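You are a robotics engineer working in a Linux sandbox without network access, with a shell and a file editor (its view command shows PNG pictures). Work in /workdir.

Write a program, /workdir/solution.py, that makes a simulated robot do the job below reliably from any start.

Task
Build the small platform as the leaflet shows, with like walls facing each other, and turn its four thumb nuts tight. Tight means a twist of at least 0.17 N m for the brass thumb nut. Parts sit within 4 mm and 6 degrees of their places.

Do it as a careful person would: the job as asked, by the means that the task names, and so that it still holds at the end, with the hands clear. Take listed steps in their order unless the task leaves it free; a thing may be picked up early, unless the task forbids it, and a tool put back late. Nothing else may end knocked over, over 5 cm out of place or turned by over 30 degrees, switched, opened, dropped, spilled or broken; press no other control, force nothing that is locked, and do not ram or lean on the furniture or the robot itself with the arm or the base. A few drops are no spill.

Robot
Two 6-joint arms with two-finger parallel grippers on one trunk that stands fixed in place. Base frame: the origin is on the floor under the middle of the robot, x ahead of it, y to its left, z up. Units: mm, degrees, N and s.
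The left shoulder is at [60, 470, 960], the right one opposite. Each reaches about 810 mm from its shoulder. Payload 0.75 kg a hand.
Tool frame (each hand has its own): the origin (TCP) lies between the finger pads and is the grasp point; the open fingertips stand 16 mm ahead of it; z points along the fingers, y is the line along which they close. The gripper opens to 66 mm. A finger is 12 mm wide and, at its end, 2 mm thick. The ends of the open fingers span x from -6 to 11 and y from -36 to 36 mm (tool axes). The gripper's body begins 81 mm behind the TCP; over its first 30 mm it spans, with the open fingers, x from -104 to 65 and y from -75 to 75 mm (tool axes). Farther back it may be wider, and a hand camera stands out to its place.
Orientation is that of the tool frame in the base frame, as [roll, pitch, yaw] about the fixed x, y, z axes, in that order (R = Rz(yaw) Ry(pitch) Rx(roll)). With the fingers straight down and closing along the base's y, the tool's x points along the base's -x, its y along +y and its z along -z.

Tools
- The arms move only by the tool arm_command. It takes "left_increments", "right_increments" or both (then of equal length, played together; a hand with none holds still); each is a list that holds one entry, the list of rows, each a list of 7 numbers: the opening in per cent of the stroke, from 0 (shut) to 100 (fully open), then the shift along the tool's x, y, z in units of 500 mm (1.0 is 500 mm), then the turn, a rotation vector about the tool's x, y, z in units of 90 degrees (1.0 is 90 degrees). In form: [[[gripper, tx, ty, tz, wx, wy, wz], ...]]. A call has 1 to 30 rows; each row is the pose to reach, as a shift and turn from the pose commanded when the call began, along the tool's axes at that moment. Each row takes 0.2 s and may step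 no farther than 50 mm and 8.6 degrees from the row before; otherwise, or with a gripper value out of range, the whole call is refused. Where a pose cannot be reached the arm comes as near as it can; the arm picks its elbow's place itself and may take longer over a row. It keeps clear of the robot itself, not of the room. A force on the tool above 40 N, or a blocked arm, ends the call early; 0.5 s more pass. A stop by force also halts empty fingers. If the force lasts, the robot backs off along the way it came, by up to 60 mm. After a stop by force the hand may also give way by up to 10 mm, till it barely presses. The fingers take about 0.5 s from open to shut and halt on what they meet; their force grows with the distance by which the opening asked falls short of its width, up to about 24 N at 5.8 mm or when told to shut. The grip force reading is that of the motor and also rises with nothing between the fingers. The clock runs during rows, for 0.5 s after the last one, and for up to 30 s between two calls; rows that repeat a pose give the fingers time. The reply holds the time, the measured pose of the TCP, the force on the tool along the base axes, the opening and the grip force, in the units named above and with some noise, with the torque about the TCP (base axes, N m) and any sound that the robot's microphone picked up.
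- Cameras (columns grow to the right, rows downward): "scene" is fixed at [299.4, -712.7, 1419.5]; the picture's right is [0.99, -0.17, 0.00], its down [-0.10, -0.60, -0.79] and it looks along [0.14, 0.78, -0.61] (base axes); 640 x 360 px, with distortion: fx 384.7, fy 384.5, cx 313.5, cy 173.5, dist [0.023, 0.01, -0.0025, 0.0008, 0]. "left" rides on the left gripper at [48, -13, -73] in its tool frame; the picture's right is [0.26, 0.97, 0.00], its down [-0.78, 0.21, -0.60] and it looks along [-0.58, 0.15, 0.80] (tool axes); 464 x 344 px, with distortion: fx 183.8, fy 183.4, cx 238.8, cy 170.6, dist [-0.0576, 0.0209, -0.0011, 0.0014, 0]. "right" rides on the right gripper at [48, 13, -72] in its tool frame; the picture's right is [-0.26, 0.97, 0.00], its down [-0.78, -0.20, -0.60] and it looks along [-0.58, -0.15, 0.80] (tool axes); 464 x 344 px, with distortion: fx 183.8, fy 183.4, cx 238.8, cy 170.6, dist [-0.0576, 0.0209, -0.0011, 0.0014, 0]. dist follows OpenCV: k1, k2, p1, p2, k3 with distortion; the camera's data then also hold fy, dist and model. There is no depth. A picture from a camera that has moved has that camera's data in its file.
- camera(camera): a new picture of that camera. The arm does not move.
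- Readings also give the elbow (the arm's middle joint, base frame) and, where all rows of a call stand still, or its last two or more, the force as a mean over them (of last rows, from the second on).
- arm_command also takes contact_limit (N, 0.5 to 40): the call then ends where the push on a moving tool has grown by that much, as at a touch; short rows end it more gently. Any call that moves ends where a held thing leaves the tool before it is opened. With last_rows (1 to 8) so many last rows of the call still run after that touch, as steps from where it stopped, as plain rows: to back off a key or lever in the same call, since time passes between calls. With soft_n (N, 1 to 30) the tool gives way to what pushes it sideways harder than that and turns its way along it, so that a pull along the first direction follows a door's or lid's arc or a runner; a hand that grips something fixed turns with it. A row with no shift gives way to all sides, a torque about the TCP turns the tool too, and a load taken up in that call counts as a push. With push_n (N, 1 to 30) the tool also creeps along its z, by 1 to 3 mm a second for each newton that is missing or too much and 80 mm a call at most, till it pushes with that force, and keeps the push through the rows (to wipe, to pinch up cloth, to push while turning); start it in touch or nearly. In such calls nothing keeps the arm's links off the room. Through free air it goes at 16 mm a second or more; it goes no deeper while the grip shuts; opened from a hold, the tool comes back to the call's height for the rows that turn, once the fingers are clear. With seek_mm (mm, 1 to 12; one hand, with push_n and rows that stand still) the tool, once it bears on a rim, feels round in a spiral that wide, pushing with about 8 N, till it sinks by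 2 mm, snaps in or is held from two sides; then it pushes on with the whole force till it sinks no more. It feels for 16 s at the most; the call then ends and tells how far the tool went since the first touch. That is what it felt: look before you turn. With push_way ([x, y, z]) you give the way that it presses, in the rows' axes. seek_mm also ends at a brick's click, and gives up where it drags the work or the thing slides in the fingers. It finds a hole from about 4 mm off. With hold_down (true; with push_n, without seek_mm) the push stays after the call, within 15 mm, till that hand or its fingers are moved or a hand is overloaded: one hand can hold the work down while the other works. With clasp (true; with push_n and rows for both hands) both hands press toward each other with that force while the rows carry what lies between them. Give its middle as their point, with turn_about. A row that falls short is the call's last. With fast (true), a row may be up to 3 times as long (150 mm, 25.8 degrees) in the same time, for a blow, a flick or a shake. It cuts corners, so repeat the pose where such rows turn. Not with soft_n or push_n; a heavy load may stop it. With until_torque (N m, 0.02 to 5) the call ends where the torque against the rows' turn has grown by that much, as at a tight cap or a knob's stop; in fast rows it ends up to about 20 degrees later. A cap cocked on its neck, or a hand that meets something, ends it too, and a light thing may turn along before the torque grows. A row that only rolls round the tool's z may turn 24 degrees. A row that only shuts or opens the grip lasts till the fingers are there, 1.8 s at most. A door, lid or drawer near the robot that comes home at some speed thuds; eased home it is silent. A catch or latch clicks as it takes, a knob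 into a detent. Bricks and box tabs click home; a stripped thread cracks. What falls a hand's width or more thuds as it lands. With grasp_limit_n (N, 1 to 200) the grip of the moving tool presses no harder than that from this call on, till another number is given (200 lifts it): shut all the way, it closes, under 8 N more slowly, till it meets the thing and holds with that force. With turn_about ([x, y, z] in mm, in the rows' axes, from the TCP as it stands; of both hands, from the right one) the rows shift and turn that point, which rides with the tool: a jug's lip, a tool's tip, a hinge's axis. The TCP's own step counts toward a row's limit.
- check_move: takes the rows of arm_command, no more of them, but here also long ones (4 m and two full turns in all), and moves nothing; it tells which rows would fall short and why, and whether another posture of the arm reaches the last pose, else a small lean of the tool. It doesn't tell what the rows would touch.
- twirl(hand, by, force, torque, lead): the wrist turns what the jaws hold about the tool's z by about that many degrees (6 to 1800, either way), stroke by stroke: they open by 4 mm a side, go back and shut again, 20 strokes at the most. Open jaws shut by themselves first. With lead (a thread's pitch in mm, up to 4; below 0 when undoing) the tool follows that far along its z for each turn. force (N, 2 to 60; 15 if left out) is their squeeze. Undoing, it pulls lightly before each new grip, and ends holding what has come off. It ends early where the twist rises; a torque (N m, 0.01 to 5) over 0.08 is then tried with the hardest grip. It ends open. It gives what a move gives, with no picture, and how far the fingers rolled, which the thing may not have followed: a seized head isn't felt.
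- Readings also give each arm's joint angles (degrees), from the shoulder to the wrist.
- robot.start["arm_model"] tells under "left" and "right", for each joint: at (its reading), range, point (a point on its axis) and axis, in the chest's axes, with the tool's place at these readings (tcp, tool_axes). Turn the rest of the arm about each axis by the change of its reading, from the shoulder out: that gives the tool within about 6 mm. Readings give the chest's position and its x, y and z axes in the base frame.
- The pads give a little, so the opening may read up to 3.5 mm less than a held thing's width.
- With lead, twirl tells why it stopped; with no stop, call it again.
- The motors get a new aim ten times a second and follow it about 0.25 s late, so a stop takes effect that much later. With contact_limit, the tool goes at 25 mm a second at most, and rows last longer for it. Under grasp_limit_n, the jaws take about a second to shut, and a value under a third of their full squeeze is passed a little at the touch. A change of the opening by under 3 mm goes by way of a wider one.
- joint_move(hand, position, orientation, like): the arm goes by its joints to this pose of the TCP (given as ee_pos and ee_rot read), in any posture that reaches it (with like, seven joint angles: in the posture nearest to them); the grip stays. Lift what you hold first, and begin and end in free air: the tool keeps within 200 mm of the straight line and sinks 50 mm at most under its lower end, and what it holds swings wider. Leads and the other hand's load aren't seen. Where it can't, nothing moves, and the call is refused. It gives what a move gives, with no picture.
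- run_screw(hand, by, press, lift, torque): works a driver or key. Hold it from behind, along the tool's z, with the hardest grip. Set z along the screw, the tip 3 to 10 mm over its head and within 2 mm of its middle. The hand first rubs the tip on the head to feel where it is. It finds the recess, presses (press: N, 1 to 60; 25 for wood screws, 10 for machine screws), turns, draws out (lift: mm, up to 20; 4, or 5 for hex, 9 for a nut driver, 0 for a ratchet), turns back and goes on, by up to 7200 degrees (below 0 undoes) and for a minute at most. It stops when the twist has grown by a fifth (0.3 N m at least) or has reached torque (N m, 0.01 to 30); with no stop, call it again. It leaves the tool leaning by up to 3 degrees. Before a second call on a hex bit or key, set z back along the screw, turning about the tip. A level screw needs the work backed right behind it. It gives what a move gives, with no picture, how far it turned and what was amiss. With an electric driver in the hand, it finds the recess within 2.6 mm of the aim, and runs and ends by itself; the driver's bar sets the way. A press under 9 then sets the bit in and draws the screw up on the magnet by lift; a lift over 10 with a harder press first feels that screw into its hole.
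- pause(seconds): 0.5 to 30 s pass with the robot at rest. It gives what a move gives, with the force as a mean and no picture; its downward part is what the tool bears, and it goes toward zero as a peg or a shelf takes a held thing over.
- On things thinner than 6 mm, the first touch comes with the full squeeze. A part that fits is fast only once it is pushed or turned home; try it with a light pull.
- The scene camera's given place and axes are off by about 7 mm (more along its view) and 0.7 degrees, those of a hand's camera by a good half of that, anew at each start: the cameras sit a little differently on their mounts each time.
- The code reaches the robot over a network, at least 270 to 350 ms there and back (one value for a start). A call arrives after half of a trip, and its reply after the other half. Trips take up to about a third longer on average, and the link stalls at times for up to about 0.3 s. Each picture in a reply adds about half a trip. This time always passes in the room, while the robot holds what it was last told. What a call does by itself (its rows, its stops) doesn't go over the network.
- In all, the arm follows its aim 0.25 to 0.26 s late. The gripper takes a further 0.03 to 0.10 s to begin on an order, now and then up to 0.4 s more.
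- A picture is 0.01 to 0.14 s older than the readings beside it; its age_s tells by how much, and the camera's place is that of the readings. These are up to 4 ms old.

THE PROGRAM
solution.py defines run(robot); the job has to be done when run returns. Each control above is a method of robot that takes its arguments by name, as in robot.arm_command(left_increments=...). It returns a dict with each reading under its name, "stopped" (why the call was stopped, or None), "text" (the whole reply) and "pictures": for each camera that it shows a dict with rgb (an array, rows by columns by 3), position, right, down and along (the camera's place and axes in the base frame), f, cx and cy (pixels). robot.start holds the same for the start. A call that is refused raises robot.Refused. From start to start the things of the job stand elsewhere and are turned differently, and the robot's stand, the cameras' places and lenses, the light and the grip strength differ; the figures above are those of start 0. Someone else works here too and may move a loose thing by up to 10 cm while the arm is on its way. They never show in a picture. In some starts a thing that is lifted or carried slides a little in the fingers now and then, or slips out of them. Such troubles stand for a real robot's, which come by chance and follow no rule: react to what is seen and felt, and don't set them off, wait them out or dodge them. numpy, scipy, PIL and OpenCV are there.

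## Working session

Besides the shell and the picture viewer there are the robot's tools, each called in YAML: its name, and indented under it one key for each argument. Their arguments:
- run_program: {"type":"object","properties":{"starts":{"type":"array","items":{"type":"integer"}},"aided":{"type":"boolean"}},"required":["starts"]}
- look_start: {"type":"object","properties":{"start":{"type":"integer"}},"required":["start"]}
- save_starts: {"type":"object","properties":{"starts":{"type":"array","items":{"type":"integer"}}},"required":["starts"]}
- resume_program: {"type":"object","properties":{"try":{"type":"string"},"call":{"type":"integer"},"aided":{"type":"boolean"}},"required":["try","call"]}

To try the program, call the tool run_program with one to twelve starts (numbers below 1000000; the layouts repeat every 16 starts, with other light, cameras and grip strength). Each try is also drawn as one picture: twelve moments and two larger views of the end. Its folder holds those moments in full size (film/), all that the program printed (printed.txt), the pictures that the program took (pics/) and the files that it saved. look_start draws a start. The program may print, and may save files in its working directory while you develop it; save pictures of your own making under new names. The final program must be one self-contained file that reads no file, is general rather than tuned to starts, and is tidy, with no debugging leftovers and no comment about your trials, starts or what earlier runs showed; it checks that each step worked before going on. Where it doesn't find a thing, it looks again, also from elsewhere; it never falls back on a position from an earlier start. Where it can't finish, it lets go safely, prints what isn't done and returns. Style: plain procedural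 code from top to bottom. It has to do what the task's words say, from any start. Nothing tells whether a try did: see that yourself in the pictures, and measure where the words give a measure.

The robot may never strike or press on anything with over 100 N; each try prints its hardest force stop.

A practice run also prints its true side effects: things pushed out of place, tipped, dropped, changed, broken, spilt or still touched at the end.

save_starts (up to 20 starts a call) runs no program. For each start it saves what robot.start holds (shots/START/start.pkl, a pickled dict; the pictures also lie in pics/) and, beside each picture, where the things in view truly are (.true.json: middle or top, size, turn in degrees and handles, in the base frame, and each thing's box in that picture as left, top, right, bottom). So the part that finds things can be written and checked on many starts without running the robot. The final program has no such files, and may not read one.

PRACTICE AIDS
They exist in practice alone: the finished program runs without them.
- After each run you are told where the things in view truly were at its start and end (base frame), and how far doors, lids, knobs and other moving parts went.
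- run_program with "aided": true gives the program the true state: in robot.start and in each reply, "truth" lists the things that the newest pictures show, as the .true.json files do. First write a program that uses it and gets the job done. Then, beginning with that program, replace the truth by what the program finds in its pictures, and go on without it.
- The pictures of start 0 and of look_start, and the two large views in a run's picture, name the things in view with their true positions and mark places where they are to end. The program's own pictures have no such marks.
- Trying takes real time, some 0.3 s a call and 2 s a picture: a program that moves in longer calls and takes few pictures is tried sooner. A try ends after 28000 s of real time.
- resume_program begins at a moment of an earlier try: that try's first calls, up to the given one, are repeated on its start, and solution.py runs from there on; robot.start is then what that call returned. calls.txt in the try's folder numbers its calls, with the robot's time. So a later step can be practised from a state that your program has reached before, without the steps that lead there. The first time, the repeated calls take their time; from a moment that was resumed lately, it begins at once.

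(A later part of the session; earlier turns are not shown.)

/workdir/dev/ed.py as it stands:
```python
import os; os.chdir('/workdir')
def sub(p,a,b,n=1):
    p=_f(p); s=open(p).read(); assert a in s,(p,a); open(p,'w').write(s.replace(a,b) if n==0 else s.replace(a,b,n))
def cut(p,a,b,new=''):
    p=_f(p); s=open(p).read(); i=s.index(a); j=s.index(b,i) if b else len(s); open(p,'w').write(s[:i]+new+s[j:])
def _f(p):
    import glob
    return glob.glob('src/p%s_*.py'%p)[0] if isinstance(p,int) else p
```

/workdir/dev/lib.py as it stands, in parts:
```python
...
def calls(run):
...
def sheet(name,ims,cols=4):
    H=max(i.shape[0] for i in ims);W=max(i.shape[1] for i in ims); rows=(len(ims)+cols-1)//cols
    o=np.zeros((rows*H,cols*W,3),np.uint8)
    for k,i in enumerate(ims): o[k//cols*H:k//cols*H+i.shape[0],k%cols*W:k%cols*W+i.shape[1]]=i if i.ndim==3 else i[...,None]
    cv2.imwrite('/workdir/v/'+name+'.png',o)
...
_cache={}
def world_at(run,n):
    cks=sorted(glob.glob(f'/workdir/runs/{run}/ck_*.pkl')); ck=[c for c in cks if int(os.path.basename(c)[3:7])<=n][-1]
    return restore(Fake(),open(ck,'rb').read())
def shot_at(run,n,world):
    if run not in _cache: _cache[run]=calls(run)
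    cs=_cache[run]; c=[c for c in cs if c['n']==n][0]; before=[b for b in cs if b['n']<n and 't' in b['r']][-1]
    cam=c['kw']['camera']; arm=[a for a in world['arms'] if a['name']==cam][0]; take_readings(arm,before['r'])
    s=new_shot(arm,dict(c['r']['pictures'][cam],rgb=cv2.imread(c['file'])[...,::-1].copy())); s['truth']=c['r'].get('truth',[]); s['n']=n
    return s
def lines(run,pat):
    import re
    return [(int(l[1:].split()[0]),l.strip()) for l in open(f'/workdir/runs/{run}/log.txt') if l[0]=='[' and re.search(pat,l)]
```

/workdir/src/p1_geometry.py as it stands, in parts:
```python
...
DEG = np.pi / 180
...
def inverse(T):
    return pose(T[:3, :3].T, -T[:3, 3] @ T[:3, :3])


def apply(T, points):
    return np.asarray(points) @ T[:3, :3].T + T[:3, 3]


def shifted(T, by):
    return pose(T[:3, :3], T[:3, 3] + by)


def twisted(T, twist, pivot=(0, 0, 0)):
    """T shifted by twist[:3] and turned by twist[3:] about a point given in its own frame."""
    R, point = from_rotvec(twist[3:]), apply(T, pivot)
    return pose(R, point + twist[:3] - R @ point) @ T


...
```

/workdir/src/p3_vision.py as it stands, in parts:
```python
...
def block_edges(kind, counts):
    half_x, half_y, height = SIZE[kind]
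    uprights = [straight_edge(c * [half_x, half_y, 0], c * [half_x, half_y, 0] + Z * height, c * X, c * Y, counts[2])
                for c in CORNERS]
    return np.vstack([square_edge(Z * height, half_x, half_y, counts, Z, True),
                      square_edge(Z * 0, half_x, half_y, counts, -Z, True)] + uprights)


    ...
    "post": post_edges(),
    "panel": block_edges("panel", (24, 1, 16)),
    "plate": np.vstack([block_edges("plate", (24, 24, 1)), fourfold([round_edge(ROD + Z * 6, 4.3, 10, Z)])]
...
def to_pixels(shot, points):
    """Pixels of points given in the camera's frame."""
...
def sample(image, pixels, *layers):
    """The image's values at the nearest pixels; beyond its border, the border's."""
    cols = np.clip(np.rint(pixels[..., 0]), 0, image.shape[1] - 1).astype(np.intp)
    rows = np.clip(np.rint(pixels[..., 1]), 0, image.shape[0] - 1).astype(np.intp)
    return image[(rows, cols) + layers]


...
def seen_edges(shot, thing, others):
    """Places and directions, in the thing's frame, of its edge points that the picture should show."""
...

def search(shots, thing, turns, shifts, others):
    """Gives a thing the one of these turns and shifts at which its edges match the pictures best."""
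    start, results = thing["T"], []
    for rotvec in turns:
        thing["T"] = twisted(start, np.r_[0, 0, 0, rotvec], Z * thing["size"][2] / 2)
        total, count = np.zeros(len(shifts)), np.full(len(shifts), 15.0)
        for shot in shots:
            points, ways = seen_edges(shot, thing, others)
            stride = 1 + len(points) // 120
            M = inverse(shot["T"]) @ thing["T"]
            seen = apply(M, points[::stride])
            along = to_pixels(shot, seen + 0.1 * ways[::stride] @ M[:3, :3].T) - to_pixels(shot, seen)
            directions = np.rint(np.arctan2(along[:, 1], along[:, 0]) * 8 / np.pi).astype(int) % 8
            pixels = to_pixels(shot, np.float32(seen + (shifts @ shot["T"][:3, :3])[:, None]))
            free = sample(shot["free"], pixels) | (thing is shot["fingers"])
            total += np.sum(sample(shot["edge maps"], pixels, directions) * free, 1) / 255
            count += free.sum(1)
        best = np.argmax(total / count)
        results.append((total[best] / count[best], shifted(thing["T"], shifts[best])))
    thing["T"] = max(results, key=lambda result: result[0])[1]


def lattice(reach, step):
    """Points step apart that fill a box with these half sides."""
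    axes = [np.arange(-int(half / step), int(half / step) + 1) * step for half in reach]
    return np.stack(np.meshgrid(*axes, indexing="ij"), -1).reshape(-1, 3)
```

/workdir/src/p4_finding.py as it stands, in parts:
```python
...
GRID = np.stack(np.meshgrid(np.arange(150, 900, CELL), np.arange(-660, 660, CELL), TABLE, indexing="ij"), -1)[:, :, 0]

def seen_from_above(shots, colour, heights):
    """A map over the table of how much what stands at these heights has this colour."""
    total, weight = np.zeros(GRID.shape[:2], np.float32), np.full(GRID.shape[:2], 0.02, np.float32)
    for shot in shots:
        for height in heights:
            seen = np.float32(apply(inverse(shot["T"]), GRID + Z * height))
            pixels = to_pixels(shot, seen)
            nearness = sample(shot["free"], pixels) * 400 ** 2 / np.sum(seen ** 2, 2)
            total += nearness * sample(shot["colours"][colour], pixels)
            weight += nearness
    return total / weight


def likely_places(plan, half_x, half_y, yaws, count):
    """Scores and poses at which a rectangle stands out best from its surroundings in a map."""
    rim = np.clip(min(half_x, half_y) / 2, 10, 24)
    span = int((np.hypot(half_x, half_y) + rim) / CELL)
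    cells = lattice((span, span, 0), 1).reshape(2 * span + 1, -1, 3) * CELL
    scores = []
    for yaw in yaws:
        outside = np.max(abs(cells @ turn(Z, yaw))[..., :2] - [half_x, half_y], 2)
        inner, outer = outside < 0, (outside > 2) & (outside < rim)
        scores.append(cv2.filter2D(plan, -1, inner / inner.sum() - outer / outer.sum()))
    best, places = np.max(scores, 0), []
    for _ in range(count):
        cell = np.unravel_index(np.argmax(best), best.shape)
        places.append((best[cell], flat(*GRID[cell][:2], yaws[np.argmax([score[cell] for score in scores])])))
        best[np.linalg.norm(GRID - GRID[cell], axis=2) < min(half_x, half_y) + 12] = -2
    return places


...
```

run_program:
  starts: [18,19,21,22,23,24,25,26,27,28,30,31]
  aided: true

```text
start 18: the program ran to its end; ended at 111 s after 57 calls; force stops 0; side effects: none; picture: runs/023_start18/film.png
truly, at the start (base frame, mm): platform base middle [525.0, 30.0, 805.0], turned 177.0 degrees; slotted post middle [622.0, 176.0, 790.0], turned -140.0 degrees; slotted post middle [360.0, -82.0, 790.0], turned -99.0 degrees; slotted post middle [343.0, 18.0, 790.0], turned 69.0 degrees; slotted post middle [340.0, -168.0, 790.0], turned -85.0 degrees; white wall panel middle [515.0, 323.0, 795.0], turned -20.0 degrees; black wall panel middle [501.0, 285.0, 795.0], turned -20.0 degrees; black wall panel middle [473.0, 210.0, 795.0], turned -20.0 degrees; white wall panel middle [487.0, 248.0, 795.0], turned -20.0 degrees; top plate middle [557.0, -303.0, 759.0], turned -122.0 degrees; brass thumb nut middle [430.0, 434.0, 748.0], turned -143.0 degrees; brass thumb nut middle [345.0, 382.0, 748.0], turned 100.0 degrees; brass thumb nut middle [354.0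, -353.0, 748.0], turned -8.0 degrees; brass thumb nut middle [667.0, -158.0, 748.0], turned -138.0 degrees; panel rack middle [494.0, 267.0, 755.0], turned -110.0 degrees
truly, at the end (base frame, mm): platform base middle [525.0, 30.0, 805.0], turned 177.0 degrees; slotted post middle [622.0, 176.0, 790.0], turned -140.0 degrees; slotted post middle [360.0, -82.0, 790.0], turned -99.0 degrees; slotted post middle [343.0, 18.0, 790.0], turned 69.0 degrees; slotted post middle [340.0, -168.0, 790.0], turned -85.0 degrees; white wall panel middle [515.0, 323.0, 795.0], turned -20.0 degrees; black wall panel middle [501.0, 285.0, 795.0], turned -20.0 degrees; black wall panel middle [473.0, 210.0, 795.0], turned -20.0 degrees; white wall panel middle [487.0, 248.0, 795.0], turned -20.0 degrees; top plate middle [557.0, -303.0, 759.0], turned -122.0 degrees; brass thumb nut middle [430.0, 434.0, 748.0], turned -143.0 degrees; brass thumb nut middle [345.0, 382.0, 748.0], turned 100.0 degrees; brass thumb nut middle [354.0, -353.0, 748.0], turned -8.0 degrees; brass thumb nut middle [667.0, -158.0, 748.0], turned -138.0 degrees; panel rack middle [494.0, 267.0, 755.0], turned -110.0 degrees; leaflet middle [814.0, 105.0, 873.0], turned -97.0 degrees
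57 []

start 19: the program ran to its end; ended at 112 s after 57 calls; force stops 0; side effects: none; picture: runs/023_start19/film.png
truly, at the start (base frame, mm): platform base middle [468.0, 16.0, 805.0], turned -94.0 degrees; slotted post middle [531.0, -173.0, 790.0], turned 3.0 degrees; slotted post middle [487.0, -118.0, 790.0], turned 44.0 degrees; slotted post middle [350.0, -306.0, 790.0], turned -78.0 degrees; slotted post middle [283.0, -86.0, 790.0], turned -30.0 degrees; white wall panel middle [408.0, 288.0, 795.0], turned -1.0 degrees; black wall panel middle [407.0, 248.0, 795.0], turned -1.0 degrees; black wall panel middle [406.0, 168.0, 795.0], turned -1.0 degrees; white wall panel middle [407.0, 208.0, 795.0], turned -1.0 degrees; top plate middle [570.0, -403.0, 759.0], turned -102.0 degrees; brass thumb nut middle [318.0, 55.0, 748.0], turned 40.0 degrees; brass thumb nut middle [526.0, 153.0, 748.0], turned -131.0 degrees; brass thumb nut middle [640.0, -161.0, 748.0], turned 88.0 degrees; brass thumb nut middle [591.0, -193.0, 748.0], turned 31.0 degrees; plate rest middle [570.0, -403.0, 748.0], turned -102.0 degrees; panel rack middle [407.0, 228.0, 755.0], turned -91.0 degrees
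truly, at the end (base frame, mm): platform base middle [468.0, 16.0, 805.0], turned -94.0 degrees; slotted post middle [531.0, -173.0, 790.0], turned 3.0 degrees; slotted post middle [487.0, -118.0, 790.0], turned 44.0 degrees; slotted post middle [350.0, -306.0, 790.0], turned -78.0 degrees; slotted post middle [283.0, -86.0, 790.0], turned -30.0 degrees; white wall panel middle [408.0, 288.0, 795.0], turned -1.0 degrees; black wall panel middle [407.0, 248.0, 795.0], turned -1.0 degrees; black wall panel middle [406.0, 168.0, 795.0], turned -1.0 degrees; white wall panel middle [407.0, 208.0, 795.0], turned -1.0 degrees; top plate middle [570.0, -403.0, 759.0], turned -102.0 degrees; brass thumb nut middle [318.0, 55.0, 748.0], turned 40.0 degrees; brass thumb nut middle [526.0, 153.0, 748.0], turned -131.0 degrees; brass thumb nut middle [640.0, -161.0, 748.0], turned 88.0 degrees; brass thumb nut middle [591.0, -193.0, 748.0], turned 31.0 degrees; panel rack middle [407.0, 228.0, 755.0], turned -91.0 degrees; leaflet middle [743.0, 110.0, 873.0], turned -95.0 degrees
57 []

start 21: the program ran to its end; ended at 112 s after 57 calls; force stops 0; side effects: none; picture: runs/023_start21/film.png
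truly, at the start (base frame, mm): platform base middle [554.0, 116.0, 805.0], turned 102.0 degrees; slotted post middle [380.0, -201.0, 790.0], turned -172.0 degrees; slotted post middle [395.0, -142.0, 790.0], turned -93.0 degrees; slotted post middle [315.0, -161.0, 790.0], turned -97.0 degrees; slotted post middle [299.0, 102.0, 790.0], turned 28.0 degrees; white wall panel middle [490.0, 402.0, 795.0], turned -13.0 degrees; black wall panel middle [481.0, 363.0, 795.0], turned -13.0 degrees; black wall panel middle [463.0, 285.0, 795.0], turned -13.0 degrees; white wall panel middle [472.0, 324.0, 795.0], turned -13.0 degrees; top plate middle [395.0, -335.0, 759.0], turned -107.0 degrees; brass thumb nut middle [370.0, 221.0, 748.0], turned -25.0 degrees; brass thumb nut middle [359.0, 380.0, 748.0], turned -175.0 degrees; brass thumb nut middle [502.0, -35.0, 748.0], turned -69.0 degrees; brass thumb nut middle [417.0, -91.0, 748.0], turned -3.0 degrees; panel rack middle [477.0, 344.0, 755.0], turned -103.0 degrees; plate rest middle [395.0, -335.0, 748.0], turned -107.0 degrees
truly, at the end (base frame, mm): platform base middle [554.0, 116.0, 805.0], turned 102.0 degrees; slotted post middle [380.0, -201.0, 790.0], turned -172.0 degrees; slotted post middle [395.0, -142.0, 790.0], turned -93.0 degrees; slotted post middle [315.0, -161.0, 790.0], turned -97.0 degrees; slotted post middle [299.0, 102.0, 790.0], turned 28.0 degrees; white wall panel middle [490.0, 402.0, 795.0], turned -13.0 degrees; black wall panel middle [481.0, 363.0, 795.0], turned -13.0 degrees; black wall panel middle [463.0, 285.0, 795.0], turned -13.0 degrees; white wall panel middle [472.0, 324.0, 795.0], turned -13.0 degrees; top plate middle [395.0, -335.0, 759.0], turned -107.0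 degrees; brass thumb nut middle [370.0, 221.0, 748.0], turned -25.0 degrees; brass thumb nut middle [359.0, 380.0, 748.0], turned -175.0 degrees; brass thumb nut middle [502.0, -35.0, 748.0], turned -69.0 degrees; brass thumb nut middle [417.0, -91.0, 748.0], turned -3.0 degrees; leaflet middle [784.0, 179.0, 873.0], turned -89.0 degrees; panel rack middle [477.0, 344.0, 755.0], turned -103.0 degrees
57 []

start 22: the program ran to its end; ended at 159 s after 72 calls; force stops 0; side effects: none; picture: runs/023_start22/film.png
truly, at the start (base frame, mm): platform base middle [496.0, 74.0, 805.0], turned -93.0 degrees; slotted post middle [583.0, -118.0, 790.0], turned -43.0 degrees; slotted post middle [463.0, -148.0, 790.0], turned -101.0 degrees; slotted post middle [457.0, 272.0, 790.0], turned 50.0 degrees; slotted post middle [318.0, -38.0, 790.0], turned -111.0 degrees; white wall panel middle [587.0, 365.0, 795.0], turned -4.0 degrees; black wall panel middle [584.0, 326.0, 795.0], turned -4.0 degrees; black wall panel middle [579.0, 246.0, 795.0], turned -4.0 degrees; white wall panel middle [582.0, 286.0, 795.0], turned -4.0 degrees; top plate middle [468.0, -317.0, 759.0], turned -66.0 degrees; brass thumb nut middle [471.0, 375.0, 748.0], turned -131.0 degrees; brass thumb nut middle [401.0, 473.0, 748.0], turned -140.0 degrees; brass thumb nut middle [315.0, 18.0, 748.0], turned -22.0 degrees; brass thumb nut middle [638.0, -31.0, 748.0], turned -75.0 degrees
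truly, at the end (base frame, mm): platform base middle [496.0, 74.0, 805.0], turned -93.0 degrees; slotted post middle [583.0, -118.0, 790.0], turned -43.0 degrees; slotted post middle [463.0, -148.0, 790.0], turned -101.0 degrees; slotted post middle [457.0, 272.0, 790.0], turned 50.0 degrees; slotted post middle [318.0, -38.0, 790.0], turned -111.0 degrees; white wall panel middle [587.0, 365.0, 795.0], turned -4.0 degrees; black wall panel middle [584.0, 326.0, 795.0], turned -4.0 degrees; black wall panel middle [579.0, 246.0, 795.0], turned -4.0 degrees; white wall panel middle [582.0, 286.0, 795.0], turned -4.0 degrees; top plate middle [468.0, -317.0, 759.0], turned -66.0 degrees; brass thumb nut middle [471.0, 375.0, 748.0], turned -131.0 degrees; brass thumb nut middle [401.0, 473.0, 748.0], turned -140.0 degrees; brass thumb nut middle [315.0, 18.0, 748.0], turned -22.0 degrees; brass thumb nut middle [638.0, -31.0, 748.0], turned -75.0 degrees; panel rack middle [583.0, 306.0, 755.0], turned -94.0 degrees; leaflet middle [810.0, 109.0, 873.0], turned -92.0 degrees
72 []

start 23: the program ran to its end; ended at 117 s after 57 calls; force stops 0; side effects: none; picture: runs/023_start23/film.png
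truly, at the start (base frame, mm): platform base middle [503.0, 149.0, 805.0], turned 8.0 degrees; slotted post middle [347.0, -40.0, 790.0], turned -85.0 degrees; slotted post middle [302.0, 121.0, 790.0], turned -119.0 degrees; slotted post middle [595.0, 16.0, 790.0], turned -21.0 degrees; slotted post middle [354.0, 232.0, 790.0], turned 131.0 degrees; white wall panel middle [525.0, 441.0, 795.0], turned -12.0 degrees; black wall panel middle [516.0, 402.0, 795.0], turned -12.0 degrees; black wall panel middle [499.0, 324.0, 795.0], turned -12.0 degrees; white wall panel middle [508.0, 363.0, 795.0], turned -12.0 degrees; top plate middle [401.0, -218.0, 759.0], turned -80.0 degrees; brass thumb nut middle [409.0, 314.0, 748.0], turned 96.0 degrees; brass thumb nut middle [321.0, 71.0, 748.0], turned -24.0 degrees; brass thumb nut middle [232.0, -92.0, 748.0], turned 99.0 degrees; brass thumb nut middle [280.0, -43.0, 748.0], turned 31.0 degrees; panel rack middle [512.0, 382.0, 755.0], turned -102.0 degrees; leaflet middle [743.0, 129.0, 873.0], turned -87.0 degrees
truly, at the end (base frame, mm): platform base middle [503.0, 149.0, 805.0], turned 8.0 degrees; slotted post middle [347.0, -40.0, 790.0], turned -85.0 degrees; slotted post middle [302.0, 121.0, 790.0], turned -119.0 degrees; slotted post middle [595.0, 16.0, 790.0], turned -21.0 degrees; slotted post middle [354.0, 232.0, 790.0], turned 131.0 degrees; white wall panel middle [525.0, 441.0, 795.0], turned -12.0 degrees; black wall panel middle [516.0, 402.0, 795.0], turned -12.0 degrees; black wall panel middle [499.0, 324.0, 795.0], turned -12.0 degrees; white wall panel middle [508.0, 363.0, 795.0], turned -12.0 degrees; top plate middle [401.0, -218.0, 759.0], turned -80.0 degrees; brass thumb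 nut middle [409.0, 314.0, 748.0], turned 96.0 degrees; brass thumb nut middle [321.0, 71.0, 748.0], turned -24.0 degrees; brass thumb nut middle [232.0, -92.0, 748.0], turned 99.0 degrees; brass thumb nut middle [280.0, -43.0, 748.0], turned 31.0 degrees; leaflet middle [743.0, 129.0, 873.0], turned -87.0 degrees; panel rack middle [512.0, 382.0, 755.0], turned -102.0 degrees
57 []

start 24: the program ran to its end; ended at 108 s after 57 calls; force stops 0; side effects: none; picture: runs/023_start24/film.png
truly, at the start (base frame, mm): platform base middle [570.0, -15.0, 805.0], turned 3.0 degrees; slotted post middle [507.0, -198.0, 790.0], turned 72.0 degrees; slotted post middle [344.0, -258.0, 790.0], turned -20.0 degrees; slotted post middle [696.0, -222.0, 790.0], turned 45.0 degrees; slotted post middle [591.0, -178.0, 790.0], turned 117.0 degrees; white wall panel middle [469.0, 297.0, 795.0], turned 8.0 degrees; black wall panel middle [474.0, 258.0, 795.0], turned 8.0 degrees; black wall panel middle [485.0, 178.0, 795.0], turned 8.0 degrees; white wall panel middle [479.0, 218.0, 795.0], turned 8.0 degrees; top plate middle [396.0, -474.0, 759.0], turned -71.0 degrees; brass thumb nut middle [653.0, 240.0, 748.0], turned -78.0 degrees; brass thumb nut middle [381.0, 217.0, 748.0], turned -50.0 degrees; brass thumb nut middle [373.0, -165.0, 748.0], turned -18.0 degrees; brass thumb nut middle [447.0, -160.0, 748.0], turned -29.0 degrees; panel rack middle [477.0, 238.0, 755.0], turned -82.0 degrees; plate rest middle [396.0, -474.0, 748.0], turned -71.0 degrees
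truly, at the end (base frame, mm): platform base middle [570.0, -15.0, 805.0], turned 3.0 degrees; slotted post middle [507.0, -198.0, 790.0], turned 72.0 degrees; slotted post middle [344.0, -258.0, 790.0], turned -20.0 degrees; slotted post middle [696.0, -222.0, 790.0], turned 45.0 degrees; slotted post middle [591.0, -178.0, 790.0], turned 117.0 degrees; white wall panel middle [469.0, 297.0, 795.0], turned 8.0 degrees; black wall panel middle [474.0, 258.0, 795.0], turned 8.0 degrees; black wall panel middle [485.0, 178.0, 795.0], turned 8.0 degrees; white wall panel middle [479.0, 218.0, 795.0], turned 8.0 degrees; top plate middle [396.0, -474.0, 759.0], turned -71.0 degrees; brass thumb nut middle [653.0, 240.0, 748.0], turned -78.0 degrees; brass thumb nut middle [381.0, 217.0, 748.0], turned -50.0 degrees; brass thumb nut middle [373.0, -165.0, 748.0], turned -18.0 degrees; brass thumb nut middle [447.0, -160.0, 748.0], turned -29.0 degrees; panel rack middle [477.0, 238.0, 755.0], turned -82.0 degrees; leaflet middle [799.0, 48.0, 873.0], turned -90.0 degrees
57 []

start 25: the program ran to its end; ended at 111 s after 57 calls; force stops 0; side effects: none; picture: runs/023_start25/film.png
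truly, at the start (base frame, mm): platform base middle [386.0, 65.0, 805.0], turned 106.0 degrees; slotted post middle [557.0, -198.0, 790.0], turned 131.0 degrees; slotted post middle [519.0, -91.0, 790.0], turned -142.0 degrees; slotted post middle [434.0, -76.0, 790.0], turned 82.0 degrees; slotted post middle [405.0, -122.0, 790.0], turned 176.0 degrees; white wall panel middle [414.0, 397.0, 795.0], turned -18.0 degrees; black wall panel middle [402.0, 358.0, 795.0], turned -18.0 degrees; black wall panel middle [377.0, 282.0, 795.0], turned -18.0 degrees; white wall panel middle [390.0, 320.0, 795.0], turned -18.0 degrees; top plate middle [345.0, -339.0, 759.0], turned -81.0 degrees; brass thumb nut middle [271.0, 208.0, 748.0], turned -91.0 degrees; brass thumb nut middle [526.0, 212.0, 748.0], turned 154.0 degrees; brass thumb nut middle [480.0, -177.0, 748.0], turned 92.0 degrees; brass thumb nut middle [327.0, -146.0, 748.0], turned -57.0 degrees; panel rack middle [396.0, 339.0, 755.0], turned -108.0 degrees
truly, at the end (base frame, mm): platform base middle [386.0, 65.0, 805.0], turned 106.0 degrees; slotted post middle [557.0, -198.0, 790.0], turned 131.0 degrees; slotted post middle [519.0, -91.0, 790.0], turned -142.0 degrees; slotted post middle [434.0, -76.0, 790.0], turned 82.0 degrees; slotted post middle [405.0, -122.0, 790.0], turned 176.0 degrees; white wall panel middle [414.0, 397.0, 795.0], turned -18.0 degrees; black wall panel middle [402.0, 358.0, 795.0], turned -18.0 degrees; black wall panel middle [377.0, 282.0, 795.0], turned -18.0 degrees; white wall panel middle [390.0, 320.0, 795.0], turned -18.0 degrees; top plate middle [345.0, -339.0, 759.0], turned -81.0 degrees; brass thumb nut middle [271.0, 208.0, 748.0], turned -91.0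 degrees; brass thumb nut middle [526.0, 212.0, 748.0], turned 154.0 degrees; brass thumb nut middle [480.0, -177.0, 748.0], turned 92.0 degrees; brass thumb nut middle [327.0, -146.0, 748.0], turned -57.0 degrees; plate rest middle [345.0, -339.0, 748.0], turned -81.0 degrees; panel rack middle [396.0, 339.0, 755.0], turned -108.0 degrees
57 []

start 26: the program ran to its end; ended at 111 s after 57 calls; force stops 0; side effects: none; picture: runs/023_start26/film.png
truly, at the start (base frame, mm): platform base middle [471.0, 108.0, 805.0], turned -89.0 degrees; slotted post middle [313.0, -75.0, 790.0], turned 133.0 degrees; slotted post middle [451.0, -62.0, 790.0], turned 59.0 degrees; slotted post middle [629.0, 73.0, 790.0], turned 163.0 degrees; slotted post middle [400.0, -112.0, 790.0], turned -129.0 degrees; white wall panel middle [411.0, 441.0, 795.0], turned 2.0 degrees; black wall panel middle [412.0, 401.0, 795.0], turned 2.0 degrees; black wall panel middle [415.0, 321.0, 795.0], turned 2.0 degrees; white wall panel middle [414.0, 361.0, 795.0], turned 2.0 degrees; top plate middle [536.0, -292.0, 759.0], turned -95.0 degrees; brass thumb nut middle [309.0, 187.0, 748.0], turned 164.0 degrees; brass thumb nut middle [578.0, 281.0, 748.0], turned 46.0 degrees; brass thumb nut middle [559.0, -25.0, 748.0], turned -108.0 degrees; brass thumb nut middle [333.0, -184.0, 748.0], turned 119.0 degrees; panel rack middle [413.0, 381.0, 755.0], turned -88.0 degrees
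truly, at the end (base frame, mm): platform base middle [471.0, 108.0, 805.0], turned -89.0 degrees; slotted post middle [313.0, -75.0, 790.0], turned 133.0 degrees; slotted post middle [451.0, -62.0, 790.0], turned 59.0 degrees; slotted post middle [629.0, 73.0, 790.0], turned 163.0 degrees; slotted post middle [400.0, -112.0, 790.0], turned -129.0 degrees; white wall panel middle [411.0, 441.0, 795.0], turned 2.0 degrees; black wall panel middle [412.0, 401.0, 795.0], turned 2.0 degrees; black wall panel middle [415.0, 321.0, 795.0], turned 2.0 degrees; white wall panel middle [414.0, 361.0, 795.0], turned 2.0 degrees; top plate middle [536.0, -292.0, 759.0], turned -95.0 degrees; brass thumb nut middle [578.0, 281.0, 748.0], turned 46.0 degrees; brass thumb nut middle [559.0, -25.0, 748.0], turned -108.0 degrees; brass thumb nut middle [333.0, -184.0, 748.0], turned 119.0 degrees; leaflet middle [800.0, 160.0, 873.0], turned -88.0 degrees; panel rack middle [413.0, 381.0, 755.0], turned -88.0 degrees
57 []

start 27: the program ran to its end; ended at 160 s after 72 calls; force stops 0; side effects: none; picture: runs/023_start27/film.png
truly, at the start (base frame, mm): platform base middle [365.0, 150.0, 805.0], turned -3.0 degrees; slotted post middle [426.0, -137.0, 790.0], turned 134.0 degrees; slotted post middle [511.0, 40.0, 790.0], turned -24.0 degrees; slotted post middle [613.0, 124.0, 790.0], turned -83.0 degrees; slotted post middle [390.0, -74.0, 790.0], turned 32.0 degrees; white wall panel middle [516.0, 407.0, 795.0], turned -3.0 degrees; black wall panel middle [514.0, 367.0, 795.0], turned -3.0 degrees; black wall panel middle [509.0, 287.0, 795.0], turned -3.0 degrees; white wall panel middle [512.0, 327.0, 795.0], turned -3.0 degrees; top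 plate middle [401.0, -318.0, 759.0], turned -109.0 degrees; brass thumb nut middle [288.0, 469.0, 748.0], turned 168.0 degrees; brass thumb nut middle [512.0, 520.0, 748.0], turned 52.0 degrees; brass thumb nut middle [317.0, 4.0, 748.0], turned -10.0 degrees; brass thumb nut middle [368.0, 7.0, 748.0], turned -113.0 degrees; panel rack middle [513.0, 347.0, 755.0], turned -93.0 degrees; plate rest middle [401.0, -318.0, 748.0], turned -109.0 degrees
truly, at the end (base frame, mm): platform base middle [365.0, 150.0, 805.0], turned -3.0 degrees; slotted post middle [426.0, -137.0, 790.0], turned 134.0 degrees; slotted post middle [511.0, 40.0, 790.0], turned -24.0 degrees; slotted post middle [613.0, 124.0, 790.0], turned -83.0 degrees; slotted post middle [390.0, -74.0, 790.0], turned 32.0 degrees; white wall panel middle [516.0, 407.0, 795.0], turned -3.0 degrees; black wall panel middle [514.0, 367.0, 795.0], turned -3.0 degrees; black wall panel middle [509.0, 287.0, 795.0], turned -3.0 degrees; white wall panel middle [512.0, 327.0, 795.0], turned -3.0 degrees; top plate middle [401.0, -318.0, 759.0], turned -109.0 degrees; brass thumb nut middle [288.0, 469.0, 748.0], turned 168.0 degrees; brass thumb nut middle [512.0, 520.0, 748.0], turned 52.0 degrees; brass thumb nut middle [317.0, 4.0, 748.0], turned -10.0 degrees; brass thumb nut middle [368.0, 7.0, 748.0], turned -113.0 degrees; panel rack middle [513.0, 347.0, 755.0], turned -93.0 degrees; plate rest middle [401.0, -318.0, 748.0], turned -109.0 degrees
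72 []

start 28: the program ran to its end; ended at 110 s after 57 calls; force stops 0; side effects: none; picture: runs/023_start28/film.png
truly, at the start (base frame, mm): platform base middle [490.0, 90.0, 805.0], turned -88.0 degrees; slotted post middle [513.0, -73.0, 790.0], turned -133.0 degrees; slotted post middle [385.0, -63.0, 790.0], turned 176.0 degrees; slotted post middle [365.0, 251.0, 790.0], turned -143.0 degrees; slotted post middle [677.0, -118.0, 790.0], turned 0.0 degrees; white wall panel middle [549.0, 390.0, 795.0], turned 16.0 degrees; black wall panel middle [560.0, 352.0, 795.0], turned 16.0 degrees; black wall panel middle [582.0, 275.0, 795.0], turned 16.0 degrees; white wall panel middle [571.0, 314.0, 795.0], turned 16.0 degrees; top plate middle [496.0, -273.0, 759.0], turned -118.0 degrees; brass thumb nut middle [454.0, 281.0, 748.0], turned 102.0 degrees; brass thumb nut middle [496.0, 505.0, 748.0], turned -111.0 degrees; brass thumb nut middle [452.0, -129.0, 748.0], turned -141.0 degrees; brass thumb nut middle [643.0, 47.0, 748.0], turned 114.0 degrees; panel rack middle [565.0, 333.0, 755.0], turned -74.0 degrees; plate rest middle [496.0, -273.0, 748.0], turned -118.0 degrees
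truly, at the end (base frame, mm): platform base middle [490.0, 90.0, 805.0], turned -88.0 degrees; slotted post middle [513.0, -73.0, 790.0], turned -133.0 degrees; slotted post middle [385.0, -63.0, 790.0], turned 176.0 degrees; slotted post middle [365.0, 251.0, 790.0], turned -143.0 degrees; slotted post middle [677.0, -118.0, 790.0], turned 0.0 degrees; white wall panel middle [549.0, 390.0, 795.0], turned 16.0 degrees; black wall panel middle [560.0, 352.0, 795.0], turned 16.0 degrees; black wall panel middle [582.0, 275.0, 795.0], turned 16.0 degrees; white wall panel middle [571.0, 314.0, 795.0], turned 16.0 degrees; top plate middle [496.0, -273.0, 759.0], turned -118.0 degrees; brass thumb nut middle [454.0, 281.0, 748.0], turned 102.0 degrees; brass thumb nut middle [496.0, 505.0, 748.0], turned -111.0 degrees; brass thumb nut middle [452.0, -129.0, 748.0], turned -141.0 degrees; brass thumb nut middle [643.0, 47.0, 748.0], turned 114.0 degrees; panel rack middle [565.0, 333.0, 755.0], turned -74.0 degrees; leaflet middle [808.0, 167.0, 873.0], turned -84.0 degrees
57 []

start 30: the program ran to its end; ended at 109 s after 57 calls; force stops 0; side effects: none; picture: runs/023_start30/film.png
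truly, at the start (base frame, mm): platform base middle [476.0, 174.0, 805.0], turned -96.0 degrees; slotted post middle [273.0, -132.0, 790.0], turned -12.0 degrees; slotted post middle [563.0, -37.0, 790.0], turned 25.0 degrees; slotted post middle [493.0, 36.0, 790.0], turned -60.0 degrees; slotted post middle [396.0, -18.0, 790.0], turned -120.0 degrees; white wall panel middle [418.0, 490.0, 795.0], turned 35.0 degrees; black wall panel middle [441.0, 457.0, 795.0], turned 35.0 degrees; black wall panel middle [487.0, 392.0, 795.0], turned 35.0 degrees; white wall panel middle [464.0, 425.0, 795.0], turned 35.0 degrees; top plate middle [489.0, -278.0, 759.0], turned -96.0 degrees; brass thumb nut middle [643.0, 417.0, 748.0], turned 73.0 degrees; brass thumb nut middle [329.0, 357.0, 748.0], turned -130.0 degrees; brass thumb nut middle [329.0, -140.0, 748.0], turned -152.0 degrees; brass thumb nut middle [432.0, -146.0, 748.0], turned -107.0 degrees; panel rack middle [452.0, 441.0, 755.0], turned -55.0 degrees; leaflet middle [724.0, 116.0, 873.0], turned -85.0 degrees
truly, at the end (base frame, mm): platform base middle [476.0, 174.0, 805.0], turned -96.0 degrees; slotted post middle [273.0, -132.0, 790.0], turned -12.0 degrees; slotted post middle [563.0, -37.0, 790.0], turned 25.0 degrees; slotted post middle [493.0, 36.0, 790.0], turned -60.0 degrees; slotted post middle [396.0, -18.0, 790.0], turned -120.0 degrees; white wall panel middle [418.0, 490.0, 795.0], turned 35.0 degrees; black wall panel middle [441.0, 457.0, 795.0], turned 35.0 degrees; black wall panel middle [487.0, 392.0, 795.0], turned 35.0 degrees; white wall panel middle [464.0, 425.0, 795.0], turned 35.0 degrees; top plate middle [489.0, -278.0, 759.0], turned -96.0 degrees; brass thumb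 nut middle [643.0, 417.0, 748.0], turned 73.0 degrees; brass thumb nut middle [329.0, 357.0, 748.0], turned -130.0 degrees; brass thumb nut middle [329.0, -140.0, 748.0], turned -152.0 degrees; brass thumb nut middle [432.0, -146.0, 748.0], turned -107.0 degrees; leaflet middle [724.0, 116.0, 873.0], turned -85.0 degrees; panel rack middle [452.0, 441.0, 755.0], turned -55.0 degrees
57 []

start 31: the program ran to its end; ended at 111 s after 57 calls; force stops 0; side effects: none; picture: runs/023_start31/film.png
truly, at the start (base frame, mm): platform base middle [459.0, 79.0, 805.0], turned -11.0 degrees; slotted post middle [631.0, 7.0, 790.0], turned -123.0 degrees; slotted post middle [704.0, -320.0, 790.0], turned -110.0 degrees; slotted post middle [562.0, -61.0, 790.0], turned 78.0 degrees; slotted post middle [523.0, -125.0, 790.0], turned 127.0 degrees; white wall panel middle [582.0, 381.0, 795.0], turned -11.0 degrees; black wall panel middle [574.0, 342.0, 795.0], turned -11.0 degrees; black wall panel middle [558.0, 263.0, 795.0], turned -11.0 degrees; white wall panel middle [566.0, 303.0, 795.0], turned -11.0 degrees; top plate middle [479.0, -335.0, 759.0], turned -70.0 degrees; brass thumb nut middle [330.0, 287.0, 748.0], turned 162.0 degrees; brass thumb nut middle [392.0, 378.0, 748.0], turned 131.0 degrees; brass thumb nut middle [523.0, -178.0, 748.0], turned 73.0 degrees; brass thumb nut middle [407.0, -137.0, 748.0], turned -45.0 degrees; panel rack middle [570.0, 322.0, 755.0], turned -101.0 degrees
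truly, at the end (base frame, mm): platform base middle [459.0, 79.0, 805.0], turned -11.0 degrees; slotted post middle [631.0, 7.0, 790.0], turned -123.0 degrees; slotted post middle [704.0, -320.0, 790.0], turned -110.0 degrees; slotted post middle [562.0, -61.0, 790.0], turned 78.0 degrees; slotted post middle [523.0, -125.0, 790.0], turned 127.0 degrees; white wall panel middle [582.0, 381.0, 795.0], turned -11.0 degrees; black wall panel middle [574.0, 342.0, 795.0], turned -11.0 degrees; black wall panel middle [558.0, 263.0, 795.0], turned -11.0 degrees; white wall panel middle [566.0, 303.0, 795.0], turned -11.0 degrees; top plate middle [479.0, -335.0, 759.0], turned -70.0 degrees; brass thumb nut middle [330.0, 287.0, 748.0], turned 162.0 degrees; brass thumb nut middle [392.0, 378.0, 748.0], turned 131.0 degrees; brass thumb nut middle [523.0, -178.0, 748.0], turned 73.0 degrees; brass thumb nut middle [407.0, -137.0, 748.0], turned -45.0 degrees; panel rack middle [570.0, 322.0, 755.0], turned -101.0 degrees; leaflet middle [784.0, 115.0, 873.0], turned -91.0 degrees
57 []
```

```bash
cd /workdir
python3 - <<'E'
exec(open('dev/ed.py').read())
sub(3,'block_edges("panel", (24, 1, 16))','block_edges("panel", (24, 4, 16))')
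cut(3,'def search(','def lattice','''def edge_clarity(shot, pixels, along):
    """How clear an edge runs through each of these pixels in its direction, from 0 to 1."""
    directions = np.rint(np.arctan2(along[..., 1], along[..., 0]) * 8 / np.pi).astype(int) % 8
    return sample(shot["edge maps"], pixels, directions) / np.float32(255)


def search(shots, thing, turns, shifts, others, pivot=None):
    """Gives a thing the one of these turns and shifts at which its edges match the pictures best; in doubt, the least."""
    start, results = thing["T"], []
    reluctance = 0.03 * np.linalg.norm(shifts, axis=1) / (abs(shifts).max() + 1)
    for rotvec in turns:
        thing["T"] = twisted(start, np.r_[0, 0, 0, rotvec], Z * thing["size"][2] / 2 if pivot is None else pivot)
        total, count = np.zeros(len(shifts)), 15
        for shot in shots:
            points, ways = seen_edges(shot, thing, others)
            stride = 1 + len(points) // 120
            M = inverse(shot["T"]) @ thing["T"]
            seen = apply(M, points[::stride])
            along = to_pixels(shot, seen + 0.1 * ways[::stride] @ M[:3, :3].T) - to_pixels(shot, seen)
            pixels = to_pixels(shot, np.float32(seen + (shifts @ shot["T"][:3, :3])[:, None]))
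            free = sample(shot["free"], pixels) | (thing is shot["fingers"])
            total += np.where(free, edge_clarity(shot, pixels, along), 0.15).sum(1)
            count += len(seen)
        scores = total / count - reluctance
        results.append((scores.max(), shifted(thing["T"], shifts[np.argmax(scores)])))
    thing["T"] = max(results, key=lambda result: result[0])[1]


''')
cut(4,'def seen_from_above','def likely_places','''def seen_from_above(shots, cue, heights):
    """A map over the table of how much what stands at these heights shows a cue: a colour, or edges that run
    in a direction."""
    total, weight = np.zeros(GRID.shape[:2], np.float32), np.full(GRID.shape[:2], 0.02, np.float32)
    for shot in shots:
        for height in heights:
            seen = np.float32(apply(inverse(shot["T"]), GRID + Z * height))
            pixels = to_pixels(shot, seen)
            nearness = sample(shot["free"], pixels) * 400 ** 2 / np.sum(seen ** 2, 2)
            if cue in shot["colours"]:
                total += nearness * sample(shot["colours"][cue], pixels)
            else:
                along = to_pixels(shot, seen + np.float32(cue @ shot["T"][:3, :3])) - pixels
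                total += nearness * 10 * edge_clarity(shot, pixels, along)
            weight += nearness
    return total / weight


''')
E
cat > dev/e1.py <<'E'
exec(open('/workdir/dev/lib.py').read())
def survey_data(run):
    first=lines(run,'CHECKPOINT')[0][0]; w=world_at(run,first); cs=_cache.setdefault(run,calls(run))
    shots=[shot_at(run,c['n'],w) for c in cs if c['name']=='camera' and c['n']<=57]
    truth={(t['name'],tuple(t['centre'])):t for s in shots for t in s['truth']}
    return w,shots,list(truth.values())
if __name__=='__main__':
    ims=[]
    for run in ('022_start13','023_start22','023_start27'):
        w,shots,truth=survey_data(run); yaw=[t['yaw'] for t in truth if 'wall' in t['name']][0]*DEG
        t0=time.time(); V=seen_from_above(shots,(0,0,1),[15,40,65,90]); H=seen_from_above(shots,(np.cos(yaw),np.sin(yaw),0),[103]); print(time.time()-t0,V.max(),H.max())
        D=seen_from_above(shots,'dull',[50,75])
        print([(round(s,2),T[:2,3].tolist()) for s,T in likely_places(V,12,12,[0],8)]); print([t['centre'][:2] for t in truth if 'post' in t['name']])
        print([(round(s,2),T[:2,3].tolist()) for s,T in likely_places(H,60,63,[yaw],3)],[t['centre'][:2] for t in truth if 'rack' in t['name']])
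        ims+=[cv2.resize(np.uint8(np.clip(m,0,255)),None,fx=1.5,fy=1.5) for m in (V*70,H*70,D*127+127)]
    sheet('a',ims,3)
E
python3 dev/e1.py | sed 's/np.float32//g'; grep -h -E "found|panels" runs/023_start{22,27}/log.txt | grep -v "^\[57"
```

```text
1.5222983360290527 7.6245 9.031491
[((3.49), [166.0, 552.0]), ((2.88), [166.0, 588.0]), ((2.74), [274.0, -316.0]), ((2.41), [266.0, 336.0]), ((2.33), [166.0, 528.0]), ((2.2), [266.0, 424.0]), ((2.18), [262.0, 580.0]), ((2.12), [754.0, 16.0])]
[[480.0, -211.0], [678.0, 56.0], [565.0, -148.0], [319.0, -222.0]]
[((2.23), [594.0, 208.0]), ((1.43), [162.0, 464.0]), ((1.3), [554.0, 272.0])] [[601.0, 205.0]]
1.5222415924072266 8.188898 9.065729
[((3.41), [166.0, -648.0]), ((3.19), [170.0, -624.0]), ((3.0), [170.0, -600.0]), ((2.45), [170.0, -576.0]), ((2.42), [566.0, -120.0]), ((2.4), [270.0, -436.0]), ((2.29), [270.0, -328.0]), ((2.21), [630.0, 240.0])]
[[583.0, -118.0], [463.0, -148.0], [457.0, 272.0], [318.0, -38.0]]
[((2.58), [570.0, 308.0]), ((1.64), [166.0, -624.0]), ((1.58), [574.0, 380.0])] [[583.0, 306.0]]
1.71614408493042 7.610985 8.848175
[((2.7), [458.0, 368.0]), ((2.53), [174.0, -596.0]), ((2.4), [466.0, 408.0]), ((2.33), [574.0, 280.0]), ((2.31), [498.0, 40.0]), ((2.29), [230.0, -300.0]), ((2.23), [598.0, 116.0]), ((2.23), [230.0, -264.0])]
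[[426.0, -137.0], [511.0, 40.0], [613.0, 124.0], [390.0, -74.0]]
[((2.56), [514.0, 344.0]), ((1.77), [518.0, 420.0]), ((1.53), [722.0, -624.0])] [[513.0, 347.0]]
[72 158s] found rack [576.6 306.6 740. ] rv[  0.    0.  176.2] 0.75
[72 158s] panels [np.float64(26.666666666666668), np.float64(29.0), np.float64(76.66666666666667), np.float64(79.0)]
[72 159s] found post [615.4 120.4 740. ] rv[0.  0.  8.3] 0.73
```

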